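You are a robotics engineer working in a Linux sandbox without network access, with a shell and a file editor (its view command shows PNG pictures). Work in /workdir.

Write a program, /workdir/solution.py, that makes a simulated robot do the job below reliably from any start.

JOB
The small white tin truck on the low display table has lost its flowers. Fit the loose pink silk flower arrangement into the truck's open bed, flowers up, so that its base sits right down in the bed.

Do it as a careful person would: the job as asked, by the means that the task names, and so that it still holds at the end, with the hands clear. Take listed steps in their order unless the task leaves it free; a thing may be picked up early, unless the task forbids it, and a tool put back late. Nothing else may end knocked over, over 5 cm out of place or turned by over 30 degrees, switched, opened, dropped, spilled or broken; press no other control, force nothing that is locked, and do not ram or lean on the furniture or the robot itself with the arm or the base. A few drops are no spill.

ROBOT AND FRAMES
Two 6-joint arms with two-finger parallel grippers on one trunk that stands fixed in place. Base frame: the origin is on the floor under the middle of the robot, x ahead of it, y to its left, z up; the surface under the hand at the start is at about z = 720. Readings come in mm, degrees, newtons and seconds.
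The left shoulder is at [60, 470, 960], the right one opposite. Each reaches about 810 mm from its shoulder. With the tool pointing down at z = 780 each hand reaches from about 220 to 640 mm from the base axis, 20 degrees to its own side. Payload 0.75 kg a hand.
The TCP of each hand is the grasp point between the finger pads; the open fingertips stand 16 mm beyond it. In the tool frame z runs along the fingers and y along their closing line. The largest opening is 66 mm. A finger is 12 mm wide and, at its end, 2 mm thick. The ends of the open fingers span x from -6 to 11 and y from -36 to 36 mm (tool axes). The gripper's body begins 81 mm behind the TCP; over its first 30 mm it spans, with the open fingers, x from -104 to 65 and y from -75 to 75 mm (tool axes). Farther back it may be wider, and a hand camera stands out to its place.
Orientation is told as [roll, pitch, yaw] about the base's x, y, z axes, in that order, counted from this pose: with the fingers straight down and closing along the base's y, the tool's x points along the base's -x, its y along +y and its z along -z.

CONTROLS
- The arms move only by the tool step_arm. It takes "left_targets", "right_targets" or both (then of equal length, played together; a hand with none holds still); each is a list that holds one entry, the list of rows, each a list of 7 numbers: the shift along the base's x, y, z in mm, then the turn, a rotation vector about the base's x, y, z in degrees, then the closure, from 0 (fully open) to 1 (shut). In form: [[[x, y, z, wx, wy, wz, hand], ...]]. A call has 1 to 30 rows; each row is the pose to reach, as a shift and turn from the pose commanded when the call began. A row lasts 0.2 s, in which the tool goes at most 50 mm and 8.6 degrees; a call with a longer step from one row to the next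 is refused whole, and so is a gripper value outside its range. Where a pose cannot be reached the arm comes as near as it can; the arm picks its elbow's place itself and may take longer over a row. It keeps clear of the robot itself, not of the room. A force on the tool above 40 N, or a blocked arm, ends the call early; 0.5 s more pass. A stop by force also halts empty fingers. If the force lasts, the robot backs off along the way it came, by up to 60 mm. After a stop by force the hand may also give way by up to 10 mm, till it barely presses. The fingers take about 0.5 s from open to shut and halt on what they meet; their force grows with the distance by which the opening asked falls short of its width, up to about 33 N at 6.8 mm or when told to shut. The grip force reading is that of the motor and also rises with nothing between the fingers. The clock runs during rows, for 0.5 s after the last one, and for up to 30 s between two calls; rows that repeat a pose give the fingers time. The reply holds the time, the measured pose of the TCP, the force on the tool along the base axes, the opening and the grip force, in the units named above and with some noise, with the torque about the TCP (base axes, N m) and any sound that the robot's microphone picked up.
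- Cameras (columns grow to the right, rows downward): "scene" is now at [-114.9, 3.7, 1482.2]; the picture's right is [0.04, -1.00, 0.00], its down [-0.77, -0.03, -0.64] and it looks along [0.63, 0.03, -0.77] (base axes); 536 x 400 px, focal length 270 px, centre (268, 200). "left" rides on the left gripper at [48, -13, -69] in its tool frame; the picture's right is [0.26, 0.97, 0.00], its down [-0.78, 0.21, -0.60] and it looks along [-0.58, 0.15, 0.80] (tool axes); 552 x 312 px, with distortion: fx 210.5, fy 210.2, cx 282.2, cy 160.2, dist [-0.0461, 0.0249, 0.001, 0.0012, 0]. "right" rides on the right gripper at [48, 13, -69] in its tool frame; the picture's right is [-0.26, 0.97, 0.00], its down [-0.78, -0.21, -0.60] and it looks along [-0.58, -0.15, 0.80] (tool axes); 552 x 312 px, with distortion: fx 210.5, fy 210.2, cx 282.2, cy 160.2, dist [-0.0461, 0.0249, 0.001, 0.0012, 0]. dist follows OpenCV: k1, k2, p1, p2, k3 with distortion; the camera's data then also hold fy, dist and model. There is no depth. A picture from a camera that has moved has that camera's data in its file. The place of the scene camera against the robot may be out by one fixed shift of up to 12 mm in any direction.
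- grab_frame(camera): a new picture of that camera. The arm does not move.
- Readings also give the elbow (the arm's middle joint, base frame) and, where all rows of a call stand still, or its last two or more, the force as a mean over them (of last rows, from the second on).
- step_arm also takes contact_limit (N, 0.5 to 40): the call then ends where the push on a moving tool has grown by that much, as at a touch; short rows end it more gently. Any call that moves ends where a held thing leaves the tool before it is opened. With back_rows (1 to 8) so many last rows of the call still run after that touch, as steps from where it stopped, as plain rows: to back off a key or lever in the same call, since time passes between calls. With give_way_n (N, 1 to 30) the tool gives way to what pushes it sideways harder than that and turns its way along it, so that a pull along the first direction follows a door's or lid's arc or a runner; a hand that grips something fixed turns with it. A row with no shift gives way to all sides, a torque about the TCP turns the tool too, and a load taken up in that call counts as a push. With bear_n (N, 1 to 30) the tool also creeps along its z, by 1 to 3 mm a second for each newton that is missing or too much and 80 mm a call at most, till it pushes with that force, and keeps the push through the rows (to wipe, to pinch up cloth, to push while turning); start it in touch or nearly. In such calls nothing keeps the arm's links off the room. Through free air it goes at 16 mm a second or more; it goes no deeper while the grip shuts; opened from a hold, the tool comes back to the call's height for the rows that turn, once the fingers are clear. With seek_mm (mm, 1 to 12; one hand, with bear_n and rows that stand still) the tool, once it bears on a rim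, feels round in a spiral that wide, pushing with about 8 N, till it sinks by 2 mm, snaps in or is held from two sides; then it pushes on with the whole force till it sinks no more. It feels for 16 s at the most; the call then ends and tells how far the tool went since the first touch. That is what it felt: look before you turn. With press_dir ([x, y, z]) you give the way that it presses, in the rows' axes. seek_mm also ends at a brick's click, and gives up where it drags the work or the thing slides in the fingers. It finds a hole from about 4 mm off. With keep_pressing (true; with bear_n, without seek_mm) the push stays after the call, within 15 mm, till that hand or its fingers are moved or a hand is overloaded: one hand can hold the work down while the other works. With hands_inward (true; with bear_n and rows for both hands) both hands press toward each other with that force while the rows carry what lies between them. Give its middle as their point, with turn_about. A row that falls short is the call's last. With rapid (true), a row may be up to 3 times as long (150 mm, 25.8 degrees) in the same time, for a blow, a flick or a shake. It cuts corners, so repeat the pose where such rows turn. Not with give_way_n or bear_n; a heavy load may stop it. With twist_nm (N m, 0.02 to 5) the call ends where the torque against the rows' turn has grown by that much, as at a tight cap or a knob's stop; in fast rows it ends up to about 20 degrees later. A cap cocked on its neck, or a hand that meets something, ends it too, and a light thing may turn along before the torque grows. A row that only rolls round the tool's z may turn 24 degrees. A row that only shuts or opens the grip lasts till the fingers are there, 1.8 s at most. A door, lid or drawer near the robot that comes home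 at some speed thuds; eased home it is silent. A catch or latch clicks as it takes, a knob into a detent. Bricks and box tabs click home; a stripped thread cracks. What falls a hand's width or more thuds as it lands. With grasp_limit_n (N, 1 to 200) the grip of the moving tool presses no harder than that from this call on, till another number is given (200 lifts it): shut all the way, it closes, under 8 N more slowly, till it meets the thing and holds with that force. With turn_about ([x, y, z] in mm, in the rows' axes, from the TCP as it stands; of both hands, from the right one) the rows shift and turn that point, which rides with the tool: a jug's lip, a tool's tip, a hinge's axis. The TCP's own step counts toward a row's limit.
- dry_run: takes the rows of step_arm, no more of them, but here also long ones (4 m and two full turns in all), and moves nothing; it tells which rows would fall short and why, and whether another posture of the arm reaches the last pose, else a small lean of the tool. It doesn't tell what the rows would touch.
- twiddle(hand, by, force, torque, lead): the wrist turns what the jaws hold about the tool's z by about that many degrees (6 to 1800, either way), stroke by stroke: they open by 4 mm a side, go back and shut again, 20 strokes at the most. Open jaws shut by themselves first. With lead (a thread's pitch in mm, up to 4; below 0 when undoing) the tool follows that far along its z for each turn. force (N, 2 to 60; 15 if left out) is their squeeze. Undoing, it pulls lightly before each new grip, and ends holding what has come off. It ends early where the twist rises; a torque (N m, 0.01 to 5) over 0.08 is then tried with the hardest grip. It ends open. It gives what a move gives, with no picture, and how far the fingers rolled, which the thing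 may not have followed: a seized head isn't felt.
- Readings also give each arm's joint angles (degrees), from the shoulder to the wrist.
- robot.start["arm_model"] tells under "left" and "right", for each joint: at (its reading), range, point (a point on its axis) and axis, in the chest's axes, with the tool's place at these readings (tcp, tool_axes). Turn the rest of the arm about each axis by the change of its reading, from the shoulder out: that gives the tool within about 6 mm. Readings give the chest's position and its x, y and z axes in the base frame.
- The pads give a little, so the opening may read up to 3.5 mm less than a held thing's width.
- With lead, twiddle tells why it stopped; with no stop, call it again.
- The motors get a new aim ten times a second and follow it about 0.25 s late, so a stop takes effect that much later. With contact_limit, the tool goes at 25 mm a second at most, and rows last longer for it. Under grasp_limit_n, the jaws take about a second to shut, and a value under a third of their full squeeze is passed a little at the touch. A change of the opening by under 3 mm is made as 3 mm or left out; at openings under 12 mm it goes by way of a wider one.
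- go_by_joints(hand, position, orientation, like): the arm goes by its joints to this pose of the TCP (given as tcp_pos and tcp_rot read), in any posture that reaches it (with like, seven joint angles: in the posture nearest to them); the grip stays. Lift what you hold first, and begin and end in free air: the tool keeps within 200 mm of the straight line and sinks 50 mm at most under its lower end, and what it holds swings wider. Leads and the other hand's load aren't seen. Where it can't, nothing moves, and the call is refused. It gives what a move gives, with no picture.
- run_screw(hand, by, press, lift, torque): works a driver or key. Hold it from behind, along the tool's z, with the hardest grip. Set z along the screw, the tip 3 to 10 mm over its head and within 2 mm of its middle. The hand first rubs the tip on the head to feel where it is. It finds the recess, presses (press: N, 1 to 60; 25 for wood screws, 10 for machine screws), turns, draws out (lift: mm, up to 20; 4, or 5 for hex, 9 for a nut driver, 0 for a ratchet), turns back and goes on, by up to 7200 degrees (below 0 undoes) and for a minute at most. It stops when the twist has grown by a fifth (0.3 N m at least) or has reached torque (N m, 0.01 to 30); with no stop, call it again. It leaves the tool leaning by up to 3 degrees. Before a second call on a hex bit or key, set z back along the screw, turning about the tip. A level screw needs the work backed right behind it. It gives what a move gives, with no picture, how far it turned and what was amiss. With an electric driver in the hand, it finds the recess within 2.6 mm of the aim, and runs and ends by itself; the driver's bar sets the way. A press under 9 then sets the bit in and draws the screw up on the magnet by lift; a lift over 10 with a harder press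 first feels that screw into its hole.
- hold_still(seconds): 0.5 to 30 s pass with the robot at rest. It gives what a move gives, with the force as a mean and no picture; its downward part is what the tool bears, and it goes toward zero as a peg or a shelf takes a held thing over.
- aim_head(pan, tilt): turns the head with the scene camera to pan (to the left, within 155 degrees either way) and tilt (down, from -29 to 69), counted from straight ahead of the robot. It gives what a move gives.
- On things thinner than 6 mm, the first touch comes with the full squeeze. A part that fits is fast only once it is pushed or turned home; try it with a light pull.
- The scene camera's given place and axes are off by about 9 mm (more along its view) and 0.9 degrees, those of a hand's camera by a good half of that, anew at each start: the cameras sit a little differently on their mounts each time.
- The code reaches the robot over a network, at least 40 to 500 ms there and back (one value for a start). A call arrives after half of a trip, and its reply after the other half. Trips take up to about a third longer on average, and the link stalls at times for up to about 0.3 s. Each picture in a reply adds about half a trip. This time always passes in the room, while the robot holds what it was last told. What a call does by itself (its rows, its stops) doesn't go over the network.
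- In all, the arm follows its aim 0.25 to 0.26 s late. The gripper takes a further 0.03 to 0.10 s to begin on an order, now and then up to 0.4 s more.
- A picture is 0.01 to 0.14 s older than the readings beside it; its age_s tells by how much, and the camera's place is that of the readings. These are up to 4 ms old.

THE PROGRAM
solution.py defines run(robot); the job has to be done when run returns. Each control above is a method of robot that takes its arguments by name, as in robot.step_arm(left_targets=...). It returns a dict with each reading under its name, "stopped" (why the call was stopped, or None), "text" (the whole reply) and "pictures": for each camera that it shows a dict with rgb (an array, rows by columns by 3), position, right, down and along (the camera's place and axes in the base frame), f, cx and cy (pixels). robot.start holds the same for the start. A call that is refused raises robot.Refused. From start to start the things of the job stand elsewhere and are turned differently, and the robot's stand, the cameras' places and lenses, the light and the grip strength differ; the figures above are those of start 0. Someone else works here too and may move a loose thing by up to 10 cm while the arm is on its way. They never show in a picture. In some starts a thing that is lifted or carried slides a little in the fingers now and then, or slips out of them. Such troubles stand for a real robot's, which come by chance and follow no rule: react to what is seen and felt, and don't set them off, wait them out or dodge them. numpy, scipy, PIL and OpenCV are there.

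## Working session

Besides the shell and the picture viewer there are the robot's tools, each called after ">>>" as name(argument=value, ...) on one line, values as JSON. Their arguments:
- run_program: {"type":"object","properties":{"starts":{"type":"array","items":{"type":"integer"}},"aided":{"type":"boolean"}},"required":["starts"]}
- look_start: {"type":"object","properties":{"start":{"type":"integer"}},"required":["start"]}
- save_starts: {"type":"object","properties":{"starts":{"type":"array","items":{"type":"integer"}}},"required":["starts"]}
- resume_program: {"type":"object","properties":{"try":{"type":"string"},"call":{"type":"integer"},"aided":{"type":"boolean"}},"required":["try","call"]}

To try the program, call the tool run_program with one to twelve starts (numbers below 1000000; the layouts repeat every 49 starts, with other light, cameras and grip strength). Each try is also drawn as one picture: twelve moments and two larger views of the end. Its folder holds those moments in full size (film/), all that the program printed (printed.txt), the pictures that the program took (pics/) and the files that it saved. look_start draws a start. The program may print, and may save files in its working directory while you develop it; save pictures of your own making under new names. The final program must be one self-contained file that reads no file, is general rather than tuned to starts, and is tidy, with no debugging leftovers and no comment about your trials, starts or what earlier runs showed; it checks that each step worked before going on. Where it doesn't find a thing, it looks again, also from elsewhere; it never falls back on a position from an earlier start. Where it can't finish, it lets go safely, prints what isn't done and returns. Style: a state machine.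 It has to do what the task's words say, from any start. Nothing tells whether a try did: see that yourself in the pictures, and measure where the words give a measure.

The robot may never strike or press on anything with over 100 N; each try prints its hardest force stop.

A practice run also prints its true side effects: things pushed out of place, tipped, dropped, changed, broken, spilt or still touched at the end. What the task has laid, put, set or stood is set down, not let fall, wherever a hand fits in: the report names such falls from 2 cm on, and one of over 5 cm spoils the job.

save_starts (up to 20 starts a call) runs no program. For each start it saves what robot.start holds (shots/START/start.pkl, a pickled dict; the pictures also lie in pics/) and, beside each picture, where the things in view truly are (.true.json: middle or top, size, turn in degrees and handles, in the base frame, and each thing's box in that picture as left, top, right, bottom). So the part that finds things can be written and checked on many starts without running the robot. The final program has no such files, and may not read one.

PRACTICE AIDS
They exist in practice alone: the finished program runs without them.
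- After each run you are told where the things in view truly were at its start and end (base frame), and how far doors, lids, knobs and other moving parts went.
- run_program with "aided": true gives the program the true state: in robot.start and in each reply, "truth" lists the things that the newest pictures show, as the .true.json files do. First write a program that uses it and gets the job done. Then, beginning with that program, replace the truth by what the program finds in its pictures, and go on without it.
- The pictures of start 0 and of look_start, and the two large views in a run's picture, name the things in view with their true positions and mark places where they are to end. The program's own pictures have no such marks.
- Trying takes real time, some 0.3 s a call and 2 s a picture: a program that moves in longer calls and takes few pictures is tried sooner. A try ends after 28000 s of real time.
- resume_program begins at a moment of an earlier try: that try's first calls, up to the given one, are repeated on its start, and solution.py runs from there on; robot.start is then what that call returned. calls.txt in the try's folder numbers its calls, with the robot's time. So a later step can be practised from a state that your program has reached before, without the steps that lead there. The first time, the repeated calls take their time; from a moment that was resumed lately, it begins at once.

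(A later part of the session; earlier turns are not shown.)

```bash
cd /workdir/dev; cat arms.py plan.py spy.py
```

```text
# ---------------------------------------------------------------- the arms

HANDS = ("left", "right")
OTHER = dict(zip(HANDS, HANDS[::-1]))
OPEN, AJAR, SHUT = 0.0, 0.55, 1.0
SHOULDER = np.array([60.0, -470.0, 960.0])          # the right one; the left arm is reckoned as its mirror image
MIRROR = {"left": np.diag([1.0, -1, 1, 1]), "right": np.eye(4)}
UPPER_ARM, FOREARM, WRIST_TO_TCP, ELBOW_CRANK = 305.9, 300.0, 199.7, 11.23
JOINT_LOW, JOINT_HIGH = np.array([-100, -95, 24, -110, 12, -165]), np.array([120, 66, 165, 110, 120, 165])
JOINT_PLAY = np.array([0.22, 1.15, 0.55, 0.15, 0.3, 0.2])      # how far friction lets each joint trail its aim
DOWN = pose(turn=np.diag([-1.0, 1.0, -1.0]))
QUARTER = Rotation.from_euler("y", 90, degrees=True)


def pointing(position, heading, lean):
    """A tool pose whose fingers lean from straight down toward the heading, with the camera behind them."""
    return upright(position, heading) @ pose(turn=(0, -lean, 0)) @ DOWN


def joints_for(hand, tool):
    """The six joint angles that put the tool there; the arm is stretched where that is too far."""
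    tool = MIRROR[hand] @ tool @ MIRROR[hand]
    wrist = tool[:3, 3] - WRIST_TO_TCP * tool[:3, 2] - SHOULDER
    span = np.clip(size(wrist), 50, UPPER_ARM + FOREARM - 0.01)
    base = np.degrees(np.arctan2(wrist[1], wrist[0]))
    rise = np.degrees(np.arctan2(wrist[2], size(wrist[:2])))
    at_shoulder = np.degrees(np.arccos((UPPER_ARM ** 2 + span ** 2 - FOREARM ** 2) / (2 * UPPER_ARM * span)))
    at_elbow = np.degrees(np.arccos((UPPER_ARM ** 2 + FOREARM ** 2 - span ** 2) / (2 * UPPER_ARM * FOREARM)))
    shoulder, elbow = 90 - ELBOW_CRANK - rise - at_shoulder, 180 + ELBOW_CRANK - at_elbow
    forearm = Rotation.from_euler("ZY", [base, shoulder + elbow - 90], degrees=True)
    in_forearm = forearm.inv() * Rotation.from_matrix(tool[:3, :3]) * QUARTER.inv()
    return np.r_[base, shoulder, elbow, in_forearm.as_euler("XYX", degrees=True)]


def tool_at(hand, joints):
    base, shoulder, elbow = joints[:3]
    upper = Rotation.from_euler("ZY", [base, shoulder + ELBOW_CRANK - 90], degrees=True)
    forearm = Rotation.from_euler("ZY", [base, shoulder + elbow - 90], degrees=True)
    axes = (forearm * Rotation.from_euler("XYX", joints[3:], degrees=True) * QUARTER).as_matrix()
    position = SHOULDER + upper.apply([UPPER_ARM, 0, 0]) + forearm.apply([FOREARM, 0, 0]) + WRIST_TO_TCP * axes[:, 2]
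    return MIRROR[hand] @ pose(position, axes) @ MIRROR[hand]


def leeway(hand, tool):
    """By how many degrees the tightest joint stays inside its comfortable range; below 0 if out of reach."""
    joints = joints_for(hand, tool)
    return min((joints - JOINT_LOW).min(), (JOINT_HIGH - joints).min())


def route(hand, stops, speed, turn_rate):
    """Tool poses 0.2 s apart on straight lines through the stops, starting and ending gently."""
    joints = np.array([joints_for(hand, stop) for stop in stops])
    places = np.array([stop[:3, 3] for stop in stops])
    times = np.maximum(size(np.diff(places, axis=0), axis=1) / speed,
                       size(np.diff(joints[:, [0, 3, 4, 5]], axis=0), axis=1) / turn_rate)
    times = np.r_[0, np.cumsum(times + 1e-3)]
    share = np.linspace(0, 1, int(times[-1] / 0.2) + 3)[1:]
    moments = times[-1] * np.minimum(share * (0.6 + share * (2.05 - 1.65 * share)), 1)
    between = interp1d(times, np.c_[places, joints], axis=0)(moments)
    return [pose(row[:3], tool_at(hand, row[3:])[:3, :3]) for row in between]


def row_steps(start, goal):
    """Poses on the way to the goal, no farther apart than a row may step."""
    shift, turn = np.split(step_between(start, goal), 2)
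    count = int(max(size(shift) / 48, size(turn) / 8.2)) + 1
    return [pose(start[:3, 3] + share * shift, pose(turn=share * turn)[:3, :3] @ start[:3, :3])
            for share in np.arange(1, count + 1) / count]


class Body:
    """The robot with its latest readings.

    The hands truly stand some degrees off their readings, so tool poses here include what the pictures have shown
    of that bias. Moves are aimed from the measured pose and lead each joint by its play."""

    def __init__(self, robot):
        self.robot = robot
        self.reading = robot.start
        self.closure = dict.fromkeys(HANDS, OPEN)
        self.lead = {hand: np.zeros(6) for hand in HANDS}
        self.bias = {hand: np.eye(3) for hand in HANDS}
        self.mount, self.mount_trust = {}, {}
        for hand in HANDS:
            picture = robot.start["pictures"][hand]
            self.mount[hand], self.mount_trust[hand] = inverse(self.tool(hand)) @ View(picture).frame, 0.5
            self.check_mount(hand, picture)

    def check_mount(self, hand, picture):
        if self.mount_trust[hand] < 0.9 and self.closure[hand] == OPEN:
            mount, trust = calibrate_mount(picture, self.mount[hand])
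            if trust > self.mount_trust[hand]:
                self.mount[hand], self.mount_trust[hand] = mount, trust

    def tool_read(self, hand):
        turn = Rotation.from_euler("xyz", self.reading[hand + "_tcp_rot"], degrees=True)
        return pose(self.reading[hand + "_tcp_pos"], turn.as_matrix()) @ DOWN

    def tool(self, hand):
        return turned(self.tool_read(hand), self.bias[hand])

    def gap(self, hand):
        return self.reading[hand + "_finger_gap"]

    def reaches(self, hand, *tools, spare=2):
        return all(leeway(hand, turned(tool, self.bias[hand].T)) >= spare for tool in tools)

    def look(self, camera):
        picture = self.robot.grab_frame(camera=camera)["pictures"][camera]
        if camera not in HANDS:
            return View(picture)
        self.check_mount(camera, picture)
        return View(picture, self.tool(camera) @ self.mount[camera])

    def learn_bias(self, hand, seen, yaw=None):
        """Take up the bias shown by a thing that stands level (at that yaw); gives the thing's corrected pose."""
        turn = upright(np.zeros(3), yaw_of(seen) if yaw is None else yaw)[:3, :3] @ seen[:3, :3].T
        self.bias[hand] = turn @ self.bias[hand]
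        tcp = self.tool(hand)[:3, 3]
        return pose(tcp, turn) @ shifted(seen, -tcp)

    def send(self, rows, **options):
        targets = {hand + "_targets": [[[*map(float, row), self.closure[hand]] for row in rows[hand]]] for hand in rows}
        self.reading = self.robot.step_arm(**targets, **options)
        return not self.reading["stopped"]

    def set_fingers(self, hand, closure):
        self.closure[hand] = closure
        self.send({hand: np.zeros((2, 6))})

    def aims_through(self, hand, goals, speed, turn_rate):
        """The poses to aim at row by row, from the present one on, and the joint angles aimed at in the end."""
        aims = [self.tool_read(hand)]
        joints, lead = joints_for(hand, aims[0]), self.lead[hand]
        for tool in route(hand, aims + [turned(goal, self.bias[hand].T) for goal in goals], speed, turn_rate):
            joints, before = joints_for(hand, tool), joints
            lead = np.clip(lead + 8 * (joints - before), -JOINT_PLAY, JOINT_PLAY)
            aims += row_steps(aims[-1], tool_at(hand, joints + lead - self.lead[hand]))
        return aims, joints + lead

    def move(self, paths, speed=160, turn_rate=36, **options):
        """Take each of these hands through its list of tool poses; False if something stopped the arms."""
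        plans = {hand: self.aims_through(hand, goals, speed, turn_rate) for hand, goals in paths.items()}
        count = max(len(aims) for aims, _ in plans.values())
        for first in range(0, count - 1, 30):
            parts = {hand: (aims + aims[-1:] * count)[first:min(first + 31, count)] for hand, (aims, _) in plans.items()}
            if not self.send({hand: [step_between(part[0], aim) for aim in part[1:]] for hand, part in parts.items()},
                             **options):
                self.lead.update({hand: np.zeros(6) for hand in paths})
                return False
        for hand, (_, aimed) in plans.items():
            self.lead[hand] = np.clip(aimed - joints_for(hand, self.tool_read(hand)), -JOINT_PLAY, JOINT_PLAY)
        return True

    def settle(self, hand, goal, **options):
        """Go slowly to this pose, and once more if the hand came to rest beside it."""
        for _ in range(2):
            if not self.move({hand: [goal]}, speed=40, turn_rate=12, **options):
                return False
            if size(step_between(self.tool(hand), goal)) < 1.5:
                break
        return True


# ---------------------------------------------------------------- planning

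TABLE = 720.0
PLATFORM_EDGE = 180.0               # the robot's own platform reaches this far over the table
# The arrangement is held by its upright fern, the only part that is both narrow and firm: (heading, lean) of the hand.
FERN = np.array([-36.8, 1.0, 120.5])
FERN_FORWARD = np.array([0.95, -0.32, 0.0])
PLACING_GRIPS = [(-19, 10), (-19, 15), (-19, 20), (-19, 0), (-19, 26)]
GRIPS = PLACING_GRIPS + [(161, 0), (161, -10), (161, 10), (-19, -10), (161, -20), (161, -27), (-19, 34)]
PLACER, WATCHER = HANDS             # one hand lowers the arrangement into the bed, the other one's camera guides it
FOOTPRINT = np.array([(x, side * y, 0) for side in (1, -1) for x, y in
                      [(-87, 10), (-82, 35), (-70, 60), (-45, 68), (-20, 72), (15, 68), (45, 62), (70, 60), (93, 52)]])
# Poses of the arrangement in the truck's frame.
ARRIVAL = pose([-22, 0, BED_RIM + 33])
HOVER = pose([0.5, 0, BED_RIM + 7])
SEATED = pose([0.5, 0, BED_FLOOR])
BED_MIDDLE = np.array([-10.0, 0.0, BED_RIM + 22])
SKIM = 16.0                         # how high it is carried while it is moved about on the table

Plan = namedtuple("Plan", "hand grip path into_bed")


def grip_pose(heading, lean):
    """The tool's pose in the arrangement's frame: fingertips at the fern's foot, pads across its thickest part."""
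    return pointing(FERN, heading, lean) @ pose([-5, 0, -12])


def raised(frame, height):
    return shifted(frame, [0, 0, height])


def bearing(hand, place):
    """The heading from that arm's shoulder to the place."""
    x, y = (place - carry(MIRROR[hand], SHOULDER))[:2]
    return np.degrees(np.arctan2(y, x))


def parking(hand):
    place = carry(MIRROR[hand], [300, -350, 1060])
    return pointing(place, bearing(hand, place), 0)


def facing(body, hand, tool, target, distance):
    """The tool moved, without turning, to where its camera has the target ahead of the fingertips."""
    mount = body.mount[hand]
    sight = mount[:3, :3] @ unit(np.array([0, -0.33, 1]))
    return pose(target, tool[:3, :3]) @ pose(-distance * sight - mount[:3, 3])


def vantages(body, hand, target, headings, leans, distances):
    """Tool poses within reach that show the target."""
    tools = (facing(body, hand, pointing(target, heading, lean), target, distance)
             for distance, lean, heading in itertools.product(distances, leans, headings))
    return (tool for tool in tools if body.reaches(hand, tool, spare=6))


def hands_apart(tool, *others):
    """The least distance between the grippers' bodies' middles."""
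    return min(size(carry(tool, [0, 0, -110]) - carry(other, [0, 0, -110])) for other in others)


def clearance(flowers, truck):
    """How far the arrangement's outline stays from the truck and the platform."""
    points = carry(flowers, FOOTPRINT)
    beyond = np.abs(carry(inverse(truck), points)[:, :2] - [88, 0]) - [150, 64]
    return min(size(np.maximum(beyond, 0), axis=1).min(), points[:, 0].min() - PLATFORM_EDGE)


def way_to_bed(flowers, truck):
    """The arrangement's poses on the way up and over the bed, coming from behind the cab."""
    start = inverse(truck) @ flowers
    (x, y, z), yaw, height = start[:3, 3], yaw_of(start), ARRIVAL[2, 3]
    above = upright([x, y, max(z, height - 12)], yaw)
    beside = upright([min(x, -30), np.clip(y, -110, 110), height], yaw / 2)
    return [truck @ stop for stop in (above, beside, ARRIVAL)]


def plan_placing(body, flowers, truck, spare=2):
    """A plan to take the arrangement straight into the bed, if that is a short way that the placer can go."""
    start = inverse(truck) @ flowers
    if abs(yaw_of(start)) > 50 or start[0, 3] > 60 or size(start[:2, 3]) > 290:
        return None
    path = way_to_bed(flowers, truck)
    stops = [flowers, raised(flowers, 55), *path, truck @ HOVER, truck @ SEATED]
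    for grip in itertools.starmap(grip_pose, PLACING_GRIPS):
        if body.reaches(PLACER, *(stop @ grip for stop in stops), spare=spare):
            return Plan(PLACER, grip, path, True)
    return None


def staging_spots(body, flowers, truck):
    """Poses on the table near the truck from which the placer can take the arrangement into the bed; best first."""
    spots = []
    for x, y, yaw in itertools.product(range(-220, 61, 20), range(-220, 221, 20), range(-30, 31, 15)):
        spot = truck @ upright([x, y, 0], yaw)
        spot[2, 3] = flowers[2, 3]
        if clearance(spot, truck) >= 35:
            cost = size([x, y]) + abs(yaw) + 0.2 * size(spot[:3, 3] - flowers[:3, 3]) - min(clearance(spot, truck), 55) * 2
            spots.append((cost, spot))
    spots.sort(key=lambda entry: entry[0])
    return (spot for spare in (14, 7) for _, spot in spots if plan_placing(body, spot, truck, spare))


def skimming_ways(flowers, spot, truck):
    """Paths just over the table from the arrangement's pose to the spot that keep clear of the truck."""
    turn = wrapped(yaw_of(spot) - yaw_of(flowers))
    least = min(25, clearance(flowers, truck) - 4)
    away = unit((flowers[:3, 3] - carry(truck, TRUCK_MIDDLE)) * [1, 1, 0])
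    for detour, angle in itertools.product((0, 30, 60), (turn, turn - 360 * np.sign(turn))):
        shares = np.linspace(0, 1, max(6, int(abs(angle) / 20) + 2))
        path = [upright(flowers[:3, 3] + share * (spot - flowers)[:3, 3] + detour * np.sin(np.pi * share) * away,
                        yaw_of(flowers) + share * angle) for share in shares]
        if abs(angle) < 240 and min(clearance(stop, truck) for stop in path) >= least:
            yield path


def plan_staging(body, flowers, truck, hands):
    """A plan to move the arrangement along the table to a staging spot."""
    picks = [(hand, grip) for hand in hands for grip in itertools.starmap(grip_pose, GRIPS)
             if body.reaches(hand, flowers @ grip, raised(flowers, 55) @ grip)]
    for spot in itertools.islice(staging_spots(body, flowers, truck), 60 if picks else 0):
        for path, (hand, grip) in itertools.product(skimming_ways(flowers, spot, truck), picks):
            if body.reaches(hand, *(raised(stop, SKIM) @ grip for stop in path[::-1]), raised(spot, 55) @ grip):
                return Plan(hand, grip, path, False)
    return None


def watch_places(body, truck, placer_tools):
    """Poses from which the watcher sees the bed and keeps clear of the placer; best first."""
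    for heading in yaw_of(truck) + np.array([55, 64, 47, 72, 40]):
        tools = vantages(body, WATCHER, carry(truck, BED_MIDDLE), [heading], (40, 45, 50), (305, 330, 360, 390))
        yield from itertools.islice((tool for tool in tools if hands_apart(tool, *placer_tools) > 222), 1)


def standby(watch, placer_tools):
    """The watcher's pose swung aside about its shoulder till it is well out of the placer's way."""
    swung = (upright(SHOULDER, -swing) @ shifted(watch, -SHOULDER) for swing in range(0, 61, 5))
    return next((tool for tool in swung if hands_apart(tool, *placer_tools) > 280), parking(WATCHER))


import pickle as _pickle, time as _time, functools as _ft
_run = run
_LOG = []; _STATE = ['']; _JOB = []; _OUT = []
def _say(*a): print(*a, end=' ')
def _f(x, n=1): return '[' + ' '.join(('%.' + str(n) + 'f') % v for v in x) + ']'
def _six(F): return step_between(np.eye(4), F)
def _tr(truth):
    out = {}
    for t in truth or []:
        if 'flower arr' in t['name']: out['F'] = t
        if t['name'].endswith('truck bed'): out['B'] = t
        if t['name'] == 'small tin truck': out['T'] = t
    return out
class _Robot:
    def __init__(s, r): s.r = r; s.start = r.start; s.Refused = r.Refused; s.last = r.start
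    def __getattr__(s, name):
        def call(**kw):
            s.last = getattr(s.r, name)(**kw)
            if s.last.get('stopped'): _say('[STOP: %s]' % s.last['stopped'][:90])
            return s.last
        return call
_look = Body.look
def _spy_look(self, camera):
    v = _look(self, camera); r = self.robot.last; t = _tr(r.get('truth')); j = _JOB[-1]
    snap = dict(hand=j.hand, truck=j.truck, truck_for=dict(j.truck_for), flowers=j.flowers, grip=j.grip, spot=j.spot,
                tools={h: j.body.tool(h) for h in HANDS}, bias=dict(j.body.bias), mount=dict(j.body.mount))
    _LOG.append(dict(tag=_STATE[0], cam=camera, pic=r['pictures'][camera], frame=v.frame, truth=t, job=snap, time=self.reading.get('time_s'),
                     read={k: x for k, x in self.reading.items() if k not in ('pictures', 'text', 'arm_model', 'truth')}))
    _say('#%d%s' % (len(_LOG) - 1, camera[0]))
    return v
Body.look = _spy_look
def _truth():
    t = _LOG[-1]['truth']
    if 'F' not in t: return ''
    f = t['F']
    if 'B' not in t: return 'true %s y%d t%d' % (_f(f['centre'], 0), f['yaw'], f['tilt'])
    B = t['B']
    return 'true %s y%d t%d B%s' % (_f(carry(inverse(upright([*B['top'][:2], 720], B['yaw'])), f['centre']) - [3, 0, 73], 0), f['yaw'] - B['yaw'], f['tilt'], _f([*B['top'], B['yaw']], 0))
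_init = Job.__init__
def _spy_init(self, robot): _init(self, robot); _JOB.append(self)
Job.__init__ = _spy_init
def _wrap_state(name):
    fn = getattr(Job, name)
    @_ft.wraps(fn)
    def w(self):
        _STATE[0] = name; _say('\n%s@%.0f' % (name, self.body.reading.get('time_s', 0)))
        nxt = fn(self)
        if name == 'choose': p = self.plan; _say(p.hand, p.into_bed, round(yaw_of(p.grip @ DOWN)), round(tilt_of(p.grip @ DOWN)))
        if name in ('look', 'approach'): _say(_truth())
        if name in ('lift_over_bed',): _say('gap', self.body.gap(self.hand))
        return nxt
    setattr(Job, name, w)
for _n in [n for n in vars(Job) if not n.startswith('_')][[n for n in vars(Job) if not n.startswith('_')].index('survey'):]: _wrap_state(_n)
def _wrap_score(name, tag):
    fn = globals()[name]
    def w(*a, **k):
        r = fn(*a, **k); _say('%s%.0f' % (tag, r[1]) if tag == 'T' else '%s%.1f' % (tag, r[1])); return r
    globals()[name] = w
for _n, _t in (('track_truck', 'T'), ('locate_hanging', 'H'), ('locate_flowers', 'F')): _wrap_score(_n, _t)
_wb = Job.watch_bed
def _spy_wb(self, expected):
    ok = _wb(self, expected)
    if ok: _say(_f(_six(self.seen)), 'c' + _f(carry(self.seen, [3, 0, 73]) - [3, 0, 73], 0))
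    _say(_truth(), 'g%.1f' % self.body.gap(PLACER))
    return ok
Job.watch_bed = _spy_wb
_sf = Body.set_fingers
def _spy_sf(self, hand, closure):
    if closure == AJAR: _say('g%.1f>' % self.gap(hand))
    _sf(self, hand, closure)
    if closure == SHUT: _say('gap %.1f' % self.gap(hand))
Body.set_fingers = _spy_sf
def run(robot):
    np.set_printoptions(suppress=True, linewidth=200)
    try: _run(_Robot(robot))
    finally: _pickle.dump(_LOG, open('log.pkl', 'wb'))
```

```bash
cd /workdir/dev; cat geom.py flow.py edge.py block.py
```

```text
import itertools
from collections import Counter, namedtuple

import cv2
import numpy as np
from numpy.lib.stride_tricks import sliding_window_view
from scipy.interpolate import interp1d
from scipy.ndimage import gaussian_filter1d, map_coordinates
from scipy.optimize import least_squares
from scipy.spatial.transform import Rotation


# ---------------------------------------------------------------- poses (4 x 4, mm, degrees)

def pose(position=(0, 0, 0), turn=(0, 0, 0)):
    """A pose from a position and a rotation vector or matrix."""
    out = np.eye(4)
    out[:3, :3] = turn if np.ndim(turn) == 2 else Rotation.from_rotvec(turn, degrees=True).as_matrix()
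    out[:3, 3] = position
    return out


def upright(position, yaw):
    return pose(position, (0, 0, yaw))


def carry(frame, points):
    return np.asarray(points, float) @ frame[:3, :3].T + frame[:3, 3]


def shifted(frame, shift):
    return pose(shift) @ frame


def turned(frame, turn):
    """The pose turned about its own origin by a rotation matrix in the base's axes."""
    return pose(frame[:3, 3], turn @ frame[:3, :3])


def step_between(start, goal):
    """The shift and the rotation vector from one pose to another, as six numbers."""
    turn = Rotation.from_matrix(goal[:3, :3] @ start[:3, :3].T)
    return np.r_[goal[:3, 3] - start[:3, 3], turn.as_rotvec(degrees=True)]


def wrapped(angle):
    return (angle + 180) % 360 - 180


def yaw_of(frame):
    return np.degrees(np.arctan2(frame[1, 0] - frame[0, 1], frame[0, 0] + frame[1, 1]))


def tilt_of(frame):
    return np.degrees(np.arccos(np.clip(frame[2, 2], -1, 1)))


def unit(vectors):
    return vectors / np.maximum(np.linalg.norm(vectors, axis=-1, keepdims=True), 1e-9)


inverse = np.linalg.inv
size = np.linalg.norm


# ---------------------------------------------------------------- pictures

class View:
    """A picture with its lens and the pose of its camera."""

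    def __init__(self, picture, frame=None):
        self.rgb = np.asarray(picture["rgb"], np.float32)
        self.grey = self.rgb.mean(2)
        self.log_grey = np.log(self.grey + 20)
        self.focal = picture["f"]
        self.lens = np.array([[self.focal, 0, picture["cx"]],
                              [0, picture.get("fy", self.focal), picture["cy"]], [0, 0, 1]])
        self.dist = np.array(picture.get("dist", np.zeros(5)), float)
        if frame is None:
            axes = np.array([picture["right"], picture["down"], picture["along"]]).T
            frame = pose(picture["position"], Rotation.from_matrix(axes).as_matrix())
        self.frame = frame
        self.eye = frame[:3, 3]

    def depth(self, points):
        return (points - self.eye) @ self.frame[:3, 2]

    def project(self, points):
        local = (points - self.eye) @ self.frame[:3, :3]
        x, y = np.moveaxis(np.clip(local[..., :2] / np.maximum(local[..., 2:], 1), -2, 2), -1, 0)
        k1, k2, p1, p2, k3 = self.dist
        r2 = x * x + y * y
        gain = 1 + r2 * (k1 + r2 * (k2 + r2 * k3))
        flat = np.stack([x * gain + 2 * p1 * x * y + p2 * (r2 + 2 * x * x),
                         y * gain + 2 * p2 * x * y + p1 * (r2 + 2 * y * y)], -1)
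        return flat * self.lens.diagonal()[:2] + self.lens[:2, 2]

    def rays(self, pixels):
        flat = cv2.undistortPoints(np.reshape(pixels, (-1, 1, 2)).astype(float), self.lens, self.dist)[:, 0]
        return np.c_[flat, np.ones(len(flat))] @ self.frame[:3, :3].T

    def at_height(self, pixels, height):
        """Where the rays through these pixels come down to that height."""
        rays = self.rays(pixels)
        return self.eye + rays * ((height - self.eye[2]) / np.minimum(rays[:, 2:], -1e-3))

    def shows(self, pixels, margin=2):
        limit = np.array(self.rgb.shape[1::-1]) - 1 - margin
        return ((pixels >= margin) & (pixels <= limit)).all(-1)


def sample(image, pixels):
    return map_coordinates(image, np.moveaxis(pixels[..., ::-1], -1, 0), order=1, mode="nearest")


def blur(image, sigma):
    return cv2.GaussianBlur(image, (0, 0), sigma)


def slopes(image, sigma):
    return [cv2.Sobel(blur(image, sigma), cv2.CV_32F, *way) / 8 for way in ((1, 0), (0, 1))]


# ---------------------------------------------------------------- the flower arrangement
# Its frame: origin under the middle of the block, x along the block toward the end that has no flowers.

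BLOCK = np.array([107.0, 72.0, 59.0])
FLOWER_MIDDLE = np.array([-12.0, 0.0, 99.0])
# The dark centre of each blossom: its place, and the way it faces.
BLOSSOMS = np.array([
    [-79.7, -0.5, 93.4, -0.8, -0.2, 0.6], [-73.2, 0.5, 115.9, -0.1, 0.8, -0.6],
    [-73.1, -11.0, 105.8, -0.7, -0.1, 0.7], [-71.2, -44.6, 78.7, -0.7, -0.2, 0.7],
    [-70.0, 39.8, 82.8, -0.8, 0.3, 0.5], [-69.2, -23.0, 94.7, -0.5, -0.7, 0.5],
    [-68.0, 13.8, 93.6, -0.2, 0.8, 0.5], [-66.2, 3.6, 108.8, -0.1, 0.5, 0.8],
    [-61.2, -27.1, 105.0, 0.2, -0.8, 0.5], [-59.6, -54.0, 80.5, -0.5, -0.7, 0.6],
    [-59.1, 37.8, 90.3, 0.2, 0.7, 0.7], [-57.1, -43.1, 88.2, -0.5, -0.2, 0.9],
    [-55.4, -19.0, 105.9, -0.1, -0.2, 1.0], [-53.6, 49.7, 84.7, -0.1, 0.8, 0.6],
    [-50.6, -36.7, 90.7, -0.2, -0.3, 0.9], [-50.0, -1.2, 109.0, 0.1, -0.2, 1.0],
    [-47.3, -25.1, 103.5, 0.1, -0.5, 0.8], [-45.0, -50.5, 72.6, 0.6, -0.8, 0.1],
    [-20.3, -46.5, 85.5, -0.5, -0.8, 0.3], [-19.9, 69.2, 87.0, 0.0, 0.9, 0.4],
    [-18.1, 41.0, 104.3, -0.1, 0.3, 1.0], [-13.0, -42.8, 96.6, -0.2, -0.2, 0.9],
    [-4.8, -56.2, 83.3, 0.3, -0.9, 0.4], [0.1, -49.5, 93.9, 0.6, -0.6, 0.6],
    [2.2, -37.4, 95.6, 0.2, -0.7, 0.7], [3.7, 45.3, 103.4, 0.9, 0.2, 0.2],
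    [12.0, -46.3, 94.5, 0.1, -0.6, 0.8], [13.8, -53.1, 88.3, 0.1, -0.5, 0.9],
    [20.6, -64.6, 84.6, 0.6, -0.8, 0.3], [21.5, 42.7, 95.4, 0.0, 0.5, 0.9],
    [23.6, -60.6, 65.9, -0.5, -0.9, -0.2], [29.4, 30.3, 102.5, 0.3, 0.3, 0.9],
    [29.9, -59.3, 81.9, 0.2, -0.8, 0.5], [33.4, -45.3, 90.2, 0.4, 0.1, 0.9],
    [39.1, -50.7, 67.5, 0.9, -0.3, 0.3], [39.5, 38.9, 102.4, 0.2, 0.0, 1.0],
    [43.5, 48.7, 93.2, 0.4, 0.7, 0.6], [43.5, 23.1, 96.7, 0.8, -0.3, 0.5],
    [50.7, 34.8, 94.5, 0.5, -0.1, 0.9], [51.3, 37.7, 78.5, 0.9, -0.1, 0.3],
])


def find_dots(view, radius):
    """Pixels of small dark red spots that have lighter petals all round at that radius."""
    green = blur(view.rgb[..., 1], max(0.5, 0.22 * radius))
    dip = blur(green, 0.5 * radius) - green
    tint = blur(view.rgb, 0.3 * radius)
    peaks = (dip == cv2.dilate(dip, np.ones((3, 3)))) & (dip > 0.015 * green) & (tint[..., 0] > 1.15 * tint[..., 1])
    rows, cols = np.nonzero(peaks[1:-1, 1:-1])
    pixels = np.c_[cols, rows] + 1.0
    for axis, step in enumerate(np.eye(2)):
        before, here, after = (sample(dip, pixels.round() + k * step) for k in (-1, 0, 1))
        pixels[:, axis] += np.clip(0.5 * (before - after) / (before - 2 * here + after - 1e-6), -0.49, 0.49)
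    angles = np.arange(16) * np.pi / 8
    ring = sample(green, pixels[:, None] + radius * np.c_[np.cos(angles), np.sin(angles)])
    centre = sample(green, pixels)
    rise = ring.min(1) - centre
    return pixels[(rise > 0.03 * (centre + 15)) & (rise > 0.25 * (np.median(ring, 1) - centre))]


def dots_near(view, middle):
    radius = np.clip(2.6 * view.focal / max(view.depth(middle), 1), 2.4, 7)
    return find_dots(view, radius)


def facing_blossoms(view, frame):
    places = carry(frame, BLOSSOMS[:, :3])
    facing = (unit(view.eye - places) * unit(BLOSSOMS[:, 3:] @ frame[:3, :3].T)).sum(1) > 0.35
    return BLOSSOMS[facing & view.shows(view.project(places), 4) & (view.depth(places) > 30), :3]


def match_blossoms(view, dots, frame, gate):
    places = facing_blossoms(view, frame)
    if not len(places) or not len(dots):
        return places[:0], dots[:0]
    gaps = size(view.project(carry(frame, places))[:, None] - dots, axis=2)
    near = gaps.min(1) < gate
    return places[near], dots[gaps.argmin(1)[near]]


def blossom_score(view, dots, frame):
    """How well the blossoms agree with the dots: about 1 for each."""
    places, pixels = match_blossoms(view, dots, frame, 1.2)
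    return np.exp(-(size(view.project(carry(frame, places)) - pixels, axis=1) / 0.9) ** 2).sum()


def adjust(frame, pivot, misfit, spread, scale):
    """Robustly move a pose so that misfit(pose), in pixels, gets small; spread is how far it may be off."""
    about = frame @ pose(pivot)
    moved = lambda step: about @ pose(step[:3], step[3:]) @ pose(-pivot)
    step = np.zeros(6)
    for _ in range(4):
        error = misfit(moved(step))
        slope = np.array([misfit(moved(step + 0.01 * way)) - error for way in np.eye(6)]).T / 0.01
        weight = 1 / (scale ** 2 + error ** 2)
        stiffness = 1 / np.square(spread)
        step = step - np.linalg.solve(slope.T * weight @ slope + np.diag(stiffness),
                                      slope.T * weight @ error + stiffness * step)
    return moved(step)


def fit_blossoms(view, dots, frame, gates=(4, 3, 2, 1.5, 1.2)):
    """Refine the arrangement's pose; also gives its score."""
    for gate in gates:
        places, pixels = match_blossoms(view, dots, frame, gate)
        if len(places) < 4:
            return frame, 0.0
        frame = adjust(frame, FLOWER_MIDDLE, lambda f: (view.project(carry(f, places)) - pixels).ravel(),
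                       [12, 12, 12, 4, 4, 4], 0.3 * gate)
    return frame, blossom_score(view, dots, frame)


def locate_flowers(view, near, reach):
    """The pose of the upright arrangement whose flowers lie within reach of near, and its agreement."""
    dots = dots_near(view, near)
    dots = dots[size(view.at_height(dots, near[2]) - near, axis=1) < reach + 90] if len(dots) else dots
    if len(dots) < 6:
        return None, 0.0
    guesses = []
    for yaw, rise in itertools.product(range(0, 360, 4), (-14, 0, 14)):
        frame = upright(near + [0, 0, rise], yaw) @ pose(-FLOWER_MIDDLE)
        places = carry(frame, BLOSSOMS[:, :3])
        places = places[(unit(view.eye - places) * (BLOSSOMS[:, 3:] @ frame[:3, :3].T)).sum(1) > 0.5]
        rays = view.rays(dots)
        hits = view.eye + rays * ((places[:, None, 2:] - view.eye[2]) / np.minimum(rays[:, 2:], -1e-3))
        shifts = (hits - places[:, None])[..., :2].reshape(-1, 2)
        bins = np.arange(-reach, reach + 1, 1.5)
        votes = blur(np.histogram2d(*shifts.T, bins=(bins, bins))[0], 1.2)
        best = np.unravel_index(votes.argmax(), votes.shape)
        guesses.append((votes.max(), shifted(frame, [*(bins[list(best)] + 0.75), 0])))
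    guesses.sort(key=lambda guess: -guess[0])
    return max((fit_blossoms(view, dots, frame) for _, frame in guesses[:12]), key=lambda fit: fit[1])


def search_flowers(view, table):
    """The place within the arms' reach where the picture is most densely pink, if there is one."""
    white = np.median(view.rgb[view.grey >= np.percentile(view.grey, 85)], axis=0)
    red, green, blue = np.moveaxis(np.log(blur(view.rgb, 0.8) / white + 0.05), -1, 0)
    pink = (red - green > 0.13) & (red - green < 0.55) & (green - blue < 0.7 * (red - green)) & (red > -1.6)
    places = np.moveaxis(np.mgrid[150:750:6, -750:750:6, :1], 0, -1)[:, :, 0] + [0, 0, table + 90]
    pixels = view.project(places)
    density = blur(sample(pink.astype(np.float32), pixels) * view.shows(pixels) * (view.depth(places) > 30), 6)
    density[size(places[..., :2], axis=2) > 750] = 0
    return places.reshape(-1, 3)[density.argmax()] if density.max() > 0.38 else None


# ---------------------------------------------------------------- edge models

# Kinds of edge: lighter on the left of the way it runs; a thin dark line; any change.
STEP, SEAM, CORNER = range(3)


class Edges:
    """Points on a thing's edges. One shows if its face looks at the camera and the face behind it doesn't."""

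    def __init__(self, chains, spacing):
        rows = []
        for kind, face, behind, corners in chains:
            corners = np.array(corners, float)
            for a, b in zip(corners[:-1], corners[1:]):
                count = max(1, round(size(b - a) / spacing))
                rows += [[kind, *(a + (k + 0.5) / count * (b - a)), *unit(b - a), *face, *behind] for k in range(count)]
        rows = np.array(rows)
        self.kinds = rows[:, 0].astype(int)
        self.points, self.tangents, self.faces, self.behind = np.split(rows[:, 1:], 4, axis=1)

    def seen(self, view, frame):
        """The indices of the points that show, their pixels, and the step to the left of each edge."""
        sight = unit(carry(inverse(frame), view.eye) - self.points)
        points = carry(frame, self.points)
        pixels, normals = across(view, points, self.tangents @ frame[:3, :3].T)
        shown = (((sight * self.faces).sum(1) > 0.25) & ((sight * self.behind).sum(1) <= 0)
                 & (np.abs((sight * self.tangents).sum(1)) < 0.95) & (view.depth(points) > 30) & view.shows(pixels, 4))
        return np.flatnonzero(shown), pixels[shown], normals[shown]


def across(view, points, tangents):
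    """The pixels of points on lines, and the unit step to the left of each line in the picture."""
    pixels = view.project(points)
    way = unit(view.project(points + tangents) - pixels)
    return pixels, np.stack([way[..., 1], -way[..., 0]], -1)


def snap(view, kinds, pixels, normals, reach):
    """The pixel near each of these where the picture has that kind of edge, and whether it is distinct."""
    steps = np.arange(-reach - 3, reach + 3.01, 0.5)
    line = pixels[:, None] + steps[:, None] * normals[:, None]
    along = normals[:, None, ::-1] * [1, -1]
    profile = sum(sample(view.grey, line + k * along) for k in (-1.2, 0, 1.2)) / 3
    rise = gaussian_filter1d(profile, 1.2, order=1) * 6
    dip = gaussian_filter1d(profile - profile.mean(1, keepdims=True), 1.8, order=2) * 16
    response = np.choose(kinds[:, None], [rise, dip, np.abs(rise)])[:, 5:-5]
    steps = steps[5:-5]
    before, here, after = response[:, :-2], response[:, 1:-1], response[:, 2:]
    peaks = np.where((here >= before) & (here > after), here, 0)
    best = np.arange(len(pixels)), (peaks * np.exp(-0.5 * (steps[1:-1] / reach) ** 2)).argmax(1)
    between = 0.25 * (before - after)[best] / np.minimum((before - 2 * here + after)[best], -1e-6)
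    offset = steps[1:-1][best[1]] + np.clip(between, -0.25, 0.25)
    return pixels + normals * offset[:, None], peaks[best] > 4


def match_edges(view, edges, frame, reach, lowest=0):
    """A function that gives a pose's misfit to the edges found near this pose, and how many should show."""
    index, pixels, normals = edges.seen(view, frame)
    found, distinct = snap(view, edges.kinds[index], pixels, normals, reach)
    distinct &= carry(frame, edges.points[index])[:, 2] > lowest
    points, found, normals = edges.points[index[distinct]], found[distinct], normals[distinct]
    return lambda f: ((view.project(carry(f, points)) - found) * normals).sum(1), len(index)


def agreement(error):
    return np.exp(-(error / 0.7) ** 2).sum()


def slide_edges(view, edges, guesses, reach, stride):
    """Slide each guessed pose over the picture to where its edges run the picture's way; best first."""
    spread = 0.6 * stride + 0.4
    gx, gy = slopes(view.grey, 0.7)
    field = blur(np.dstack([gx * gx - gy * gy, 2 * gx * gy]), spread) / (blur(gx * gx + gy * gy, spread) + 2)[..., None]
    field = np.pad(field, ((reach, reach), (reach, reach), (0, 0))).astype(np.float32)
    windows = sliding_window_view(field, (2 * reach + 1, 2 * reach + 1), (0, 1))[..., ::stride, ::stride]
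    ranked = []
    for frame in guesses:
        index, pixels, normals = edges.seen(view, frame)
        if len(index) < 20:
            continue
        ways = np.c_[normals[:, 0] ** 2 - normals[:, 1] ** 2, 2 * normals.prod(1)]
        cols, rows = pixels.round().astype(int).T
        votes = np.tensordot(ways.astype(np.float32), windows[rows, cols], 2) / np.sqrt(len(index))
        shift = np.array(np.unravel_index(votes.argmax(), votes.shape))[::-1] * stride - reach
        ranked.append((votes.max(), frame, pixels.mean(0), shift))
    ranked.sort(key=lambda entry: -entry[0])
    for _, frame, pixel, shift in ranked:
        before, after = view.rays([pixel, pixel + shift])
        yield shifted(frame, (after - before) * view.depth(carry(frame, edges.points.mean(0))))


# ---------------------------------------------------------------- the arrangement, seen from the side

def block_outline(half_length, half_width):
    """Each side's bottom edge, and its upright edges where the next side is turned away."""
    chains = []
    for quarter in range(4):
        side = upright(np.zeros(3), 90 * quarter)
        out, half = (half_width, half_length) if quarter % 2 else (half_length, half_width)
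        face, left = side[:3, 0], side[:3, 1]
        chains += [(STEP, face, (0, 0, -1), carry(side, [(out, half - 5, 0), (out, 5 - half, 0)])),
                   (STEP, face, -left, carry(side, [(out, -half, 4), (out, -half, 40)])),
                   (STEP, face, left, carry(side, [(out, half, 40), (out, half, 4)]))]
    return Edges(chains, 3)


BLOCK_OUTLINE = block_outline(53.4, 35.6)
OUTLINE_WEIGHT = 0.3                # what an edge point counts for beside a blossom


def fit_block(view, dots, frame, rim):
    """Refine the arrangement's pose by its blossoms and by its block's outline above the rim's height."""
    for reach in (2.5, 2, 1.5, 1.2):
        outline_misfit, _ = match_edges(view, BLOCK_OUTLINE, frame, reach, lowest=rim + 4)
        places, pixels = match_blossoms(view, dots, frame, reach)
        misfit = lambda f: np.r_[(view.project(carry(f, places)) - pixels).ravel(), OUTLINE_WEIGHT * outline_misfit(f)]
        frame = adjust(frame, FLOWER_MIDDLE, misfit, [10, 10, 10, 4, 4, 4], 0.25 * reach)
    return frame, blossom_score(view, dots, frame) + 0.03 * agreement(outline_misfit(frame))


def slide_blossoms(view, dots, guesses, reach):
    """Slide each guessed pose over the picture to where most blossoms fall on dots; best first."""
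    ranked = []
    for frame in guesses:
        pixels = view.project(carry(frame, facing_blossoms(view, frame)))
        shifts = (dots - pixels[:, None]).reshape(-1, 2)
        shifts = shifts[size(shifts, axis=1) < reach]
        if len(shifts):
            kinship = np.exp(-(size(shifts - shifts[:, None], axis=2) / 1.6) ** 2)
            votes = kinship.sum(1)
            ranked.append((votes.max(), frame, pixels.mean(0), kinship[votes.argmax()] @ shifts / votes.max()))
    ranked.sort(key=lambda entry: -entry[0])
    for _, frame, pixel, shift in ranked:
        before, after = view.rays([pixel, pixel + shift])
        yield shifted(frame, (after - before) * view.depth(carry(frame, FLOWER_MIDDLE)))


def locate_hanging(view, frame, rim):
    """Look for the arrangement near this pose; it may have swung about its fern."""
    dots = dots_near(view, carry(frame, FLOWER_MIDDLE))
    sight = carry(frame, FLOWER_MIDDLE) - view.eye
    turns = itertools.product((-3, 0, 3), (-3, 0, 3, 6, 9, 12), (-6, -3, 0, 3, 6))
    guesses = (shifted(frame @ pose(FERN, turn) @ pose(-FERN), farther * sight)
               for turn in turns for farther in (-0.03, 0, 0.03))
    slid = itertools.islice(slide_blossoms(view, dots, guesses, 25), 12)
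    return max((fit_block(view, dots, guess, rim) for guess in slid), key=lambda fit: fit[1], default=(None, 0.0))
```

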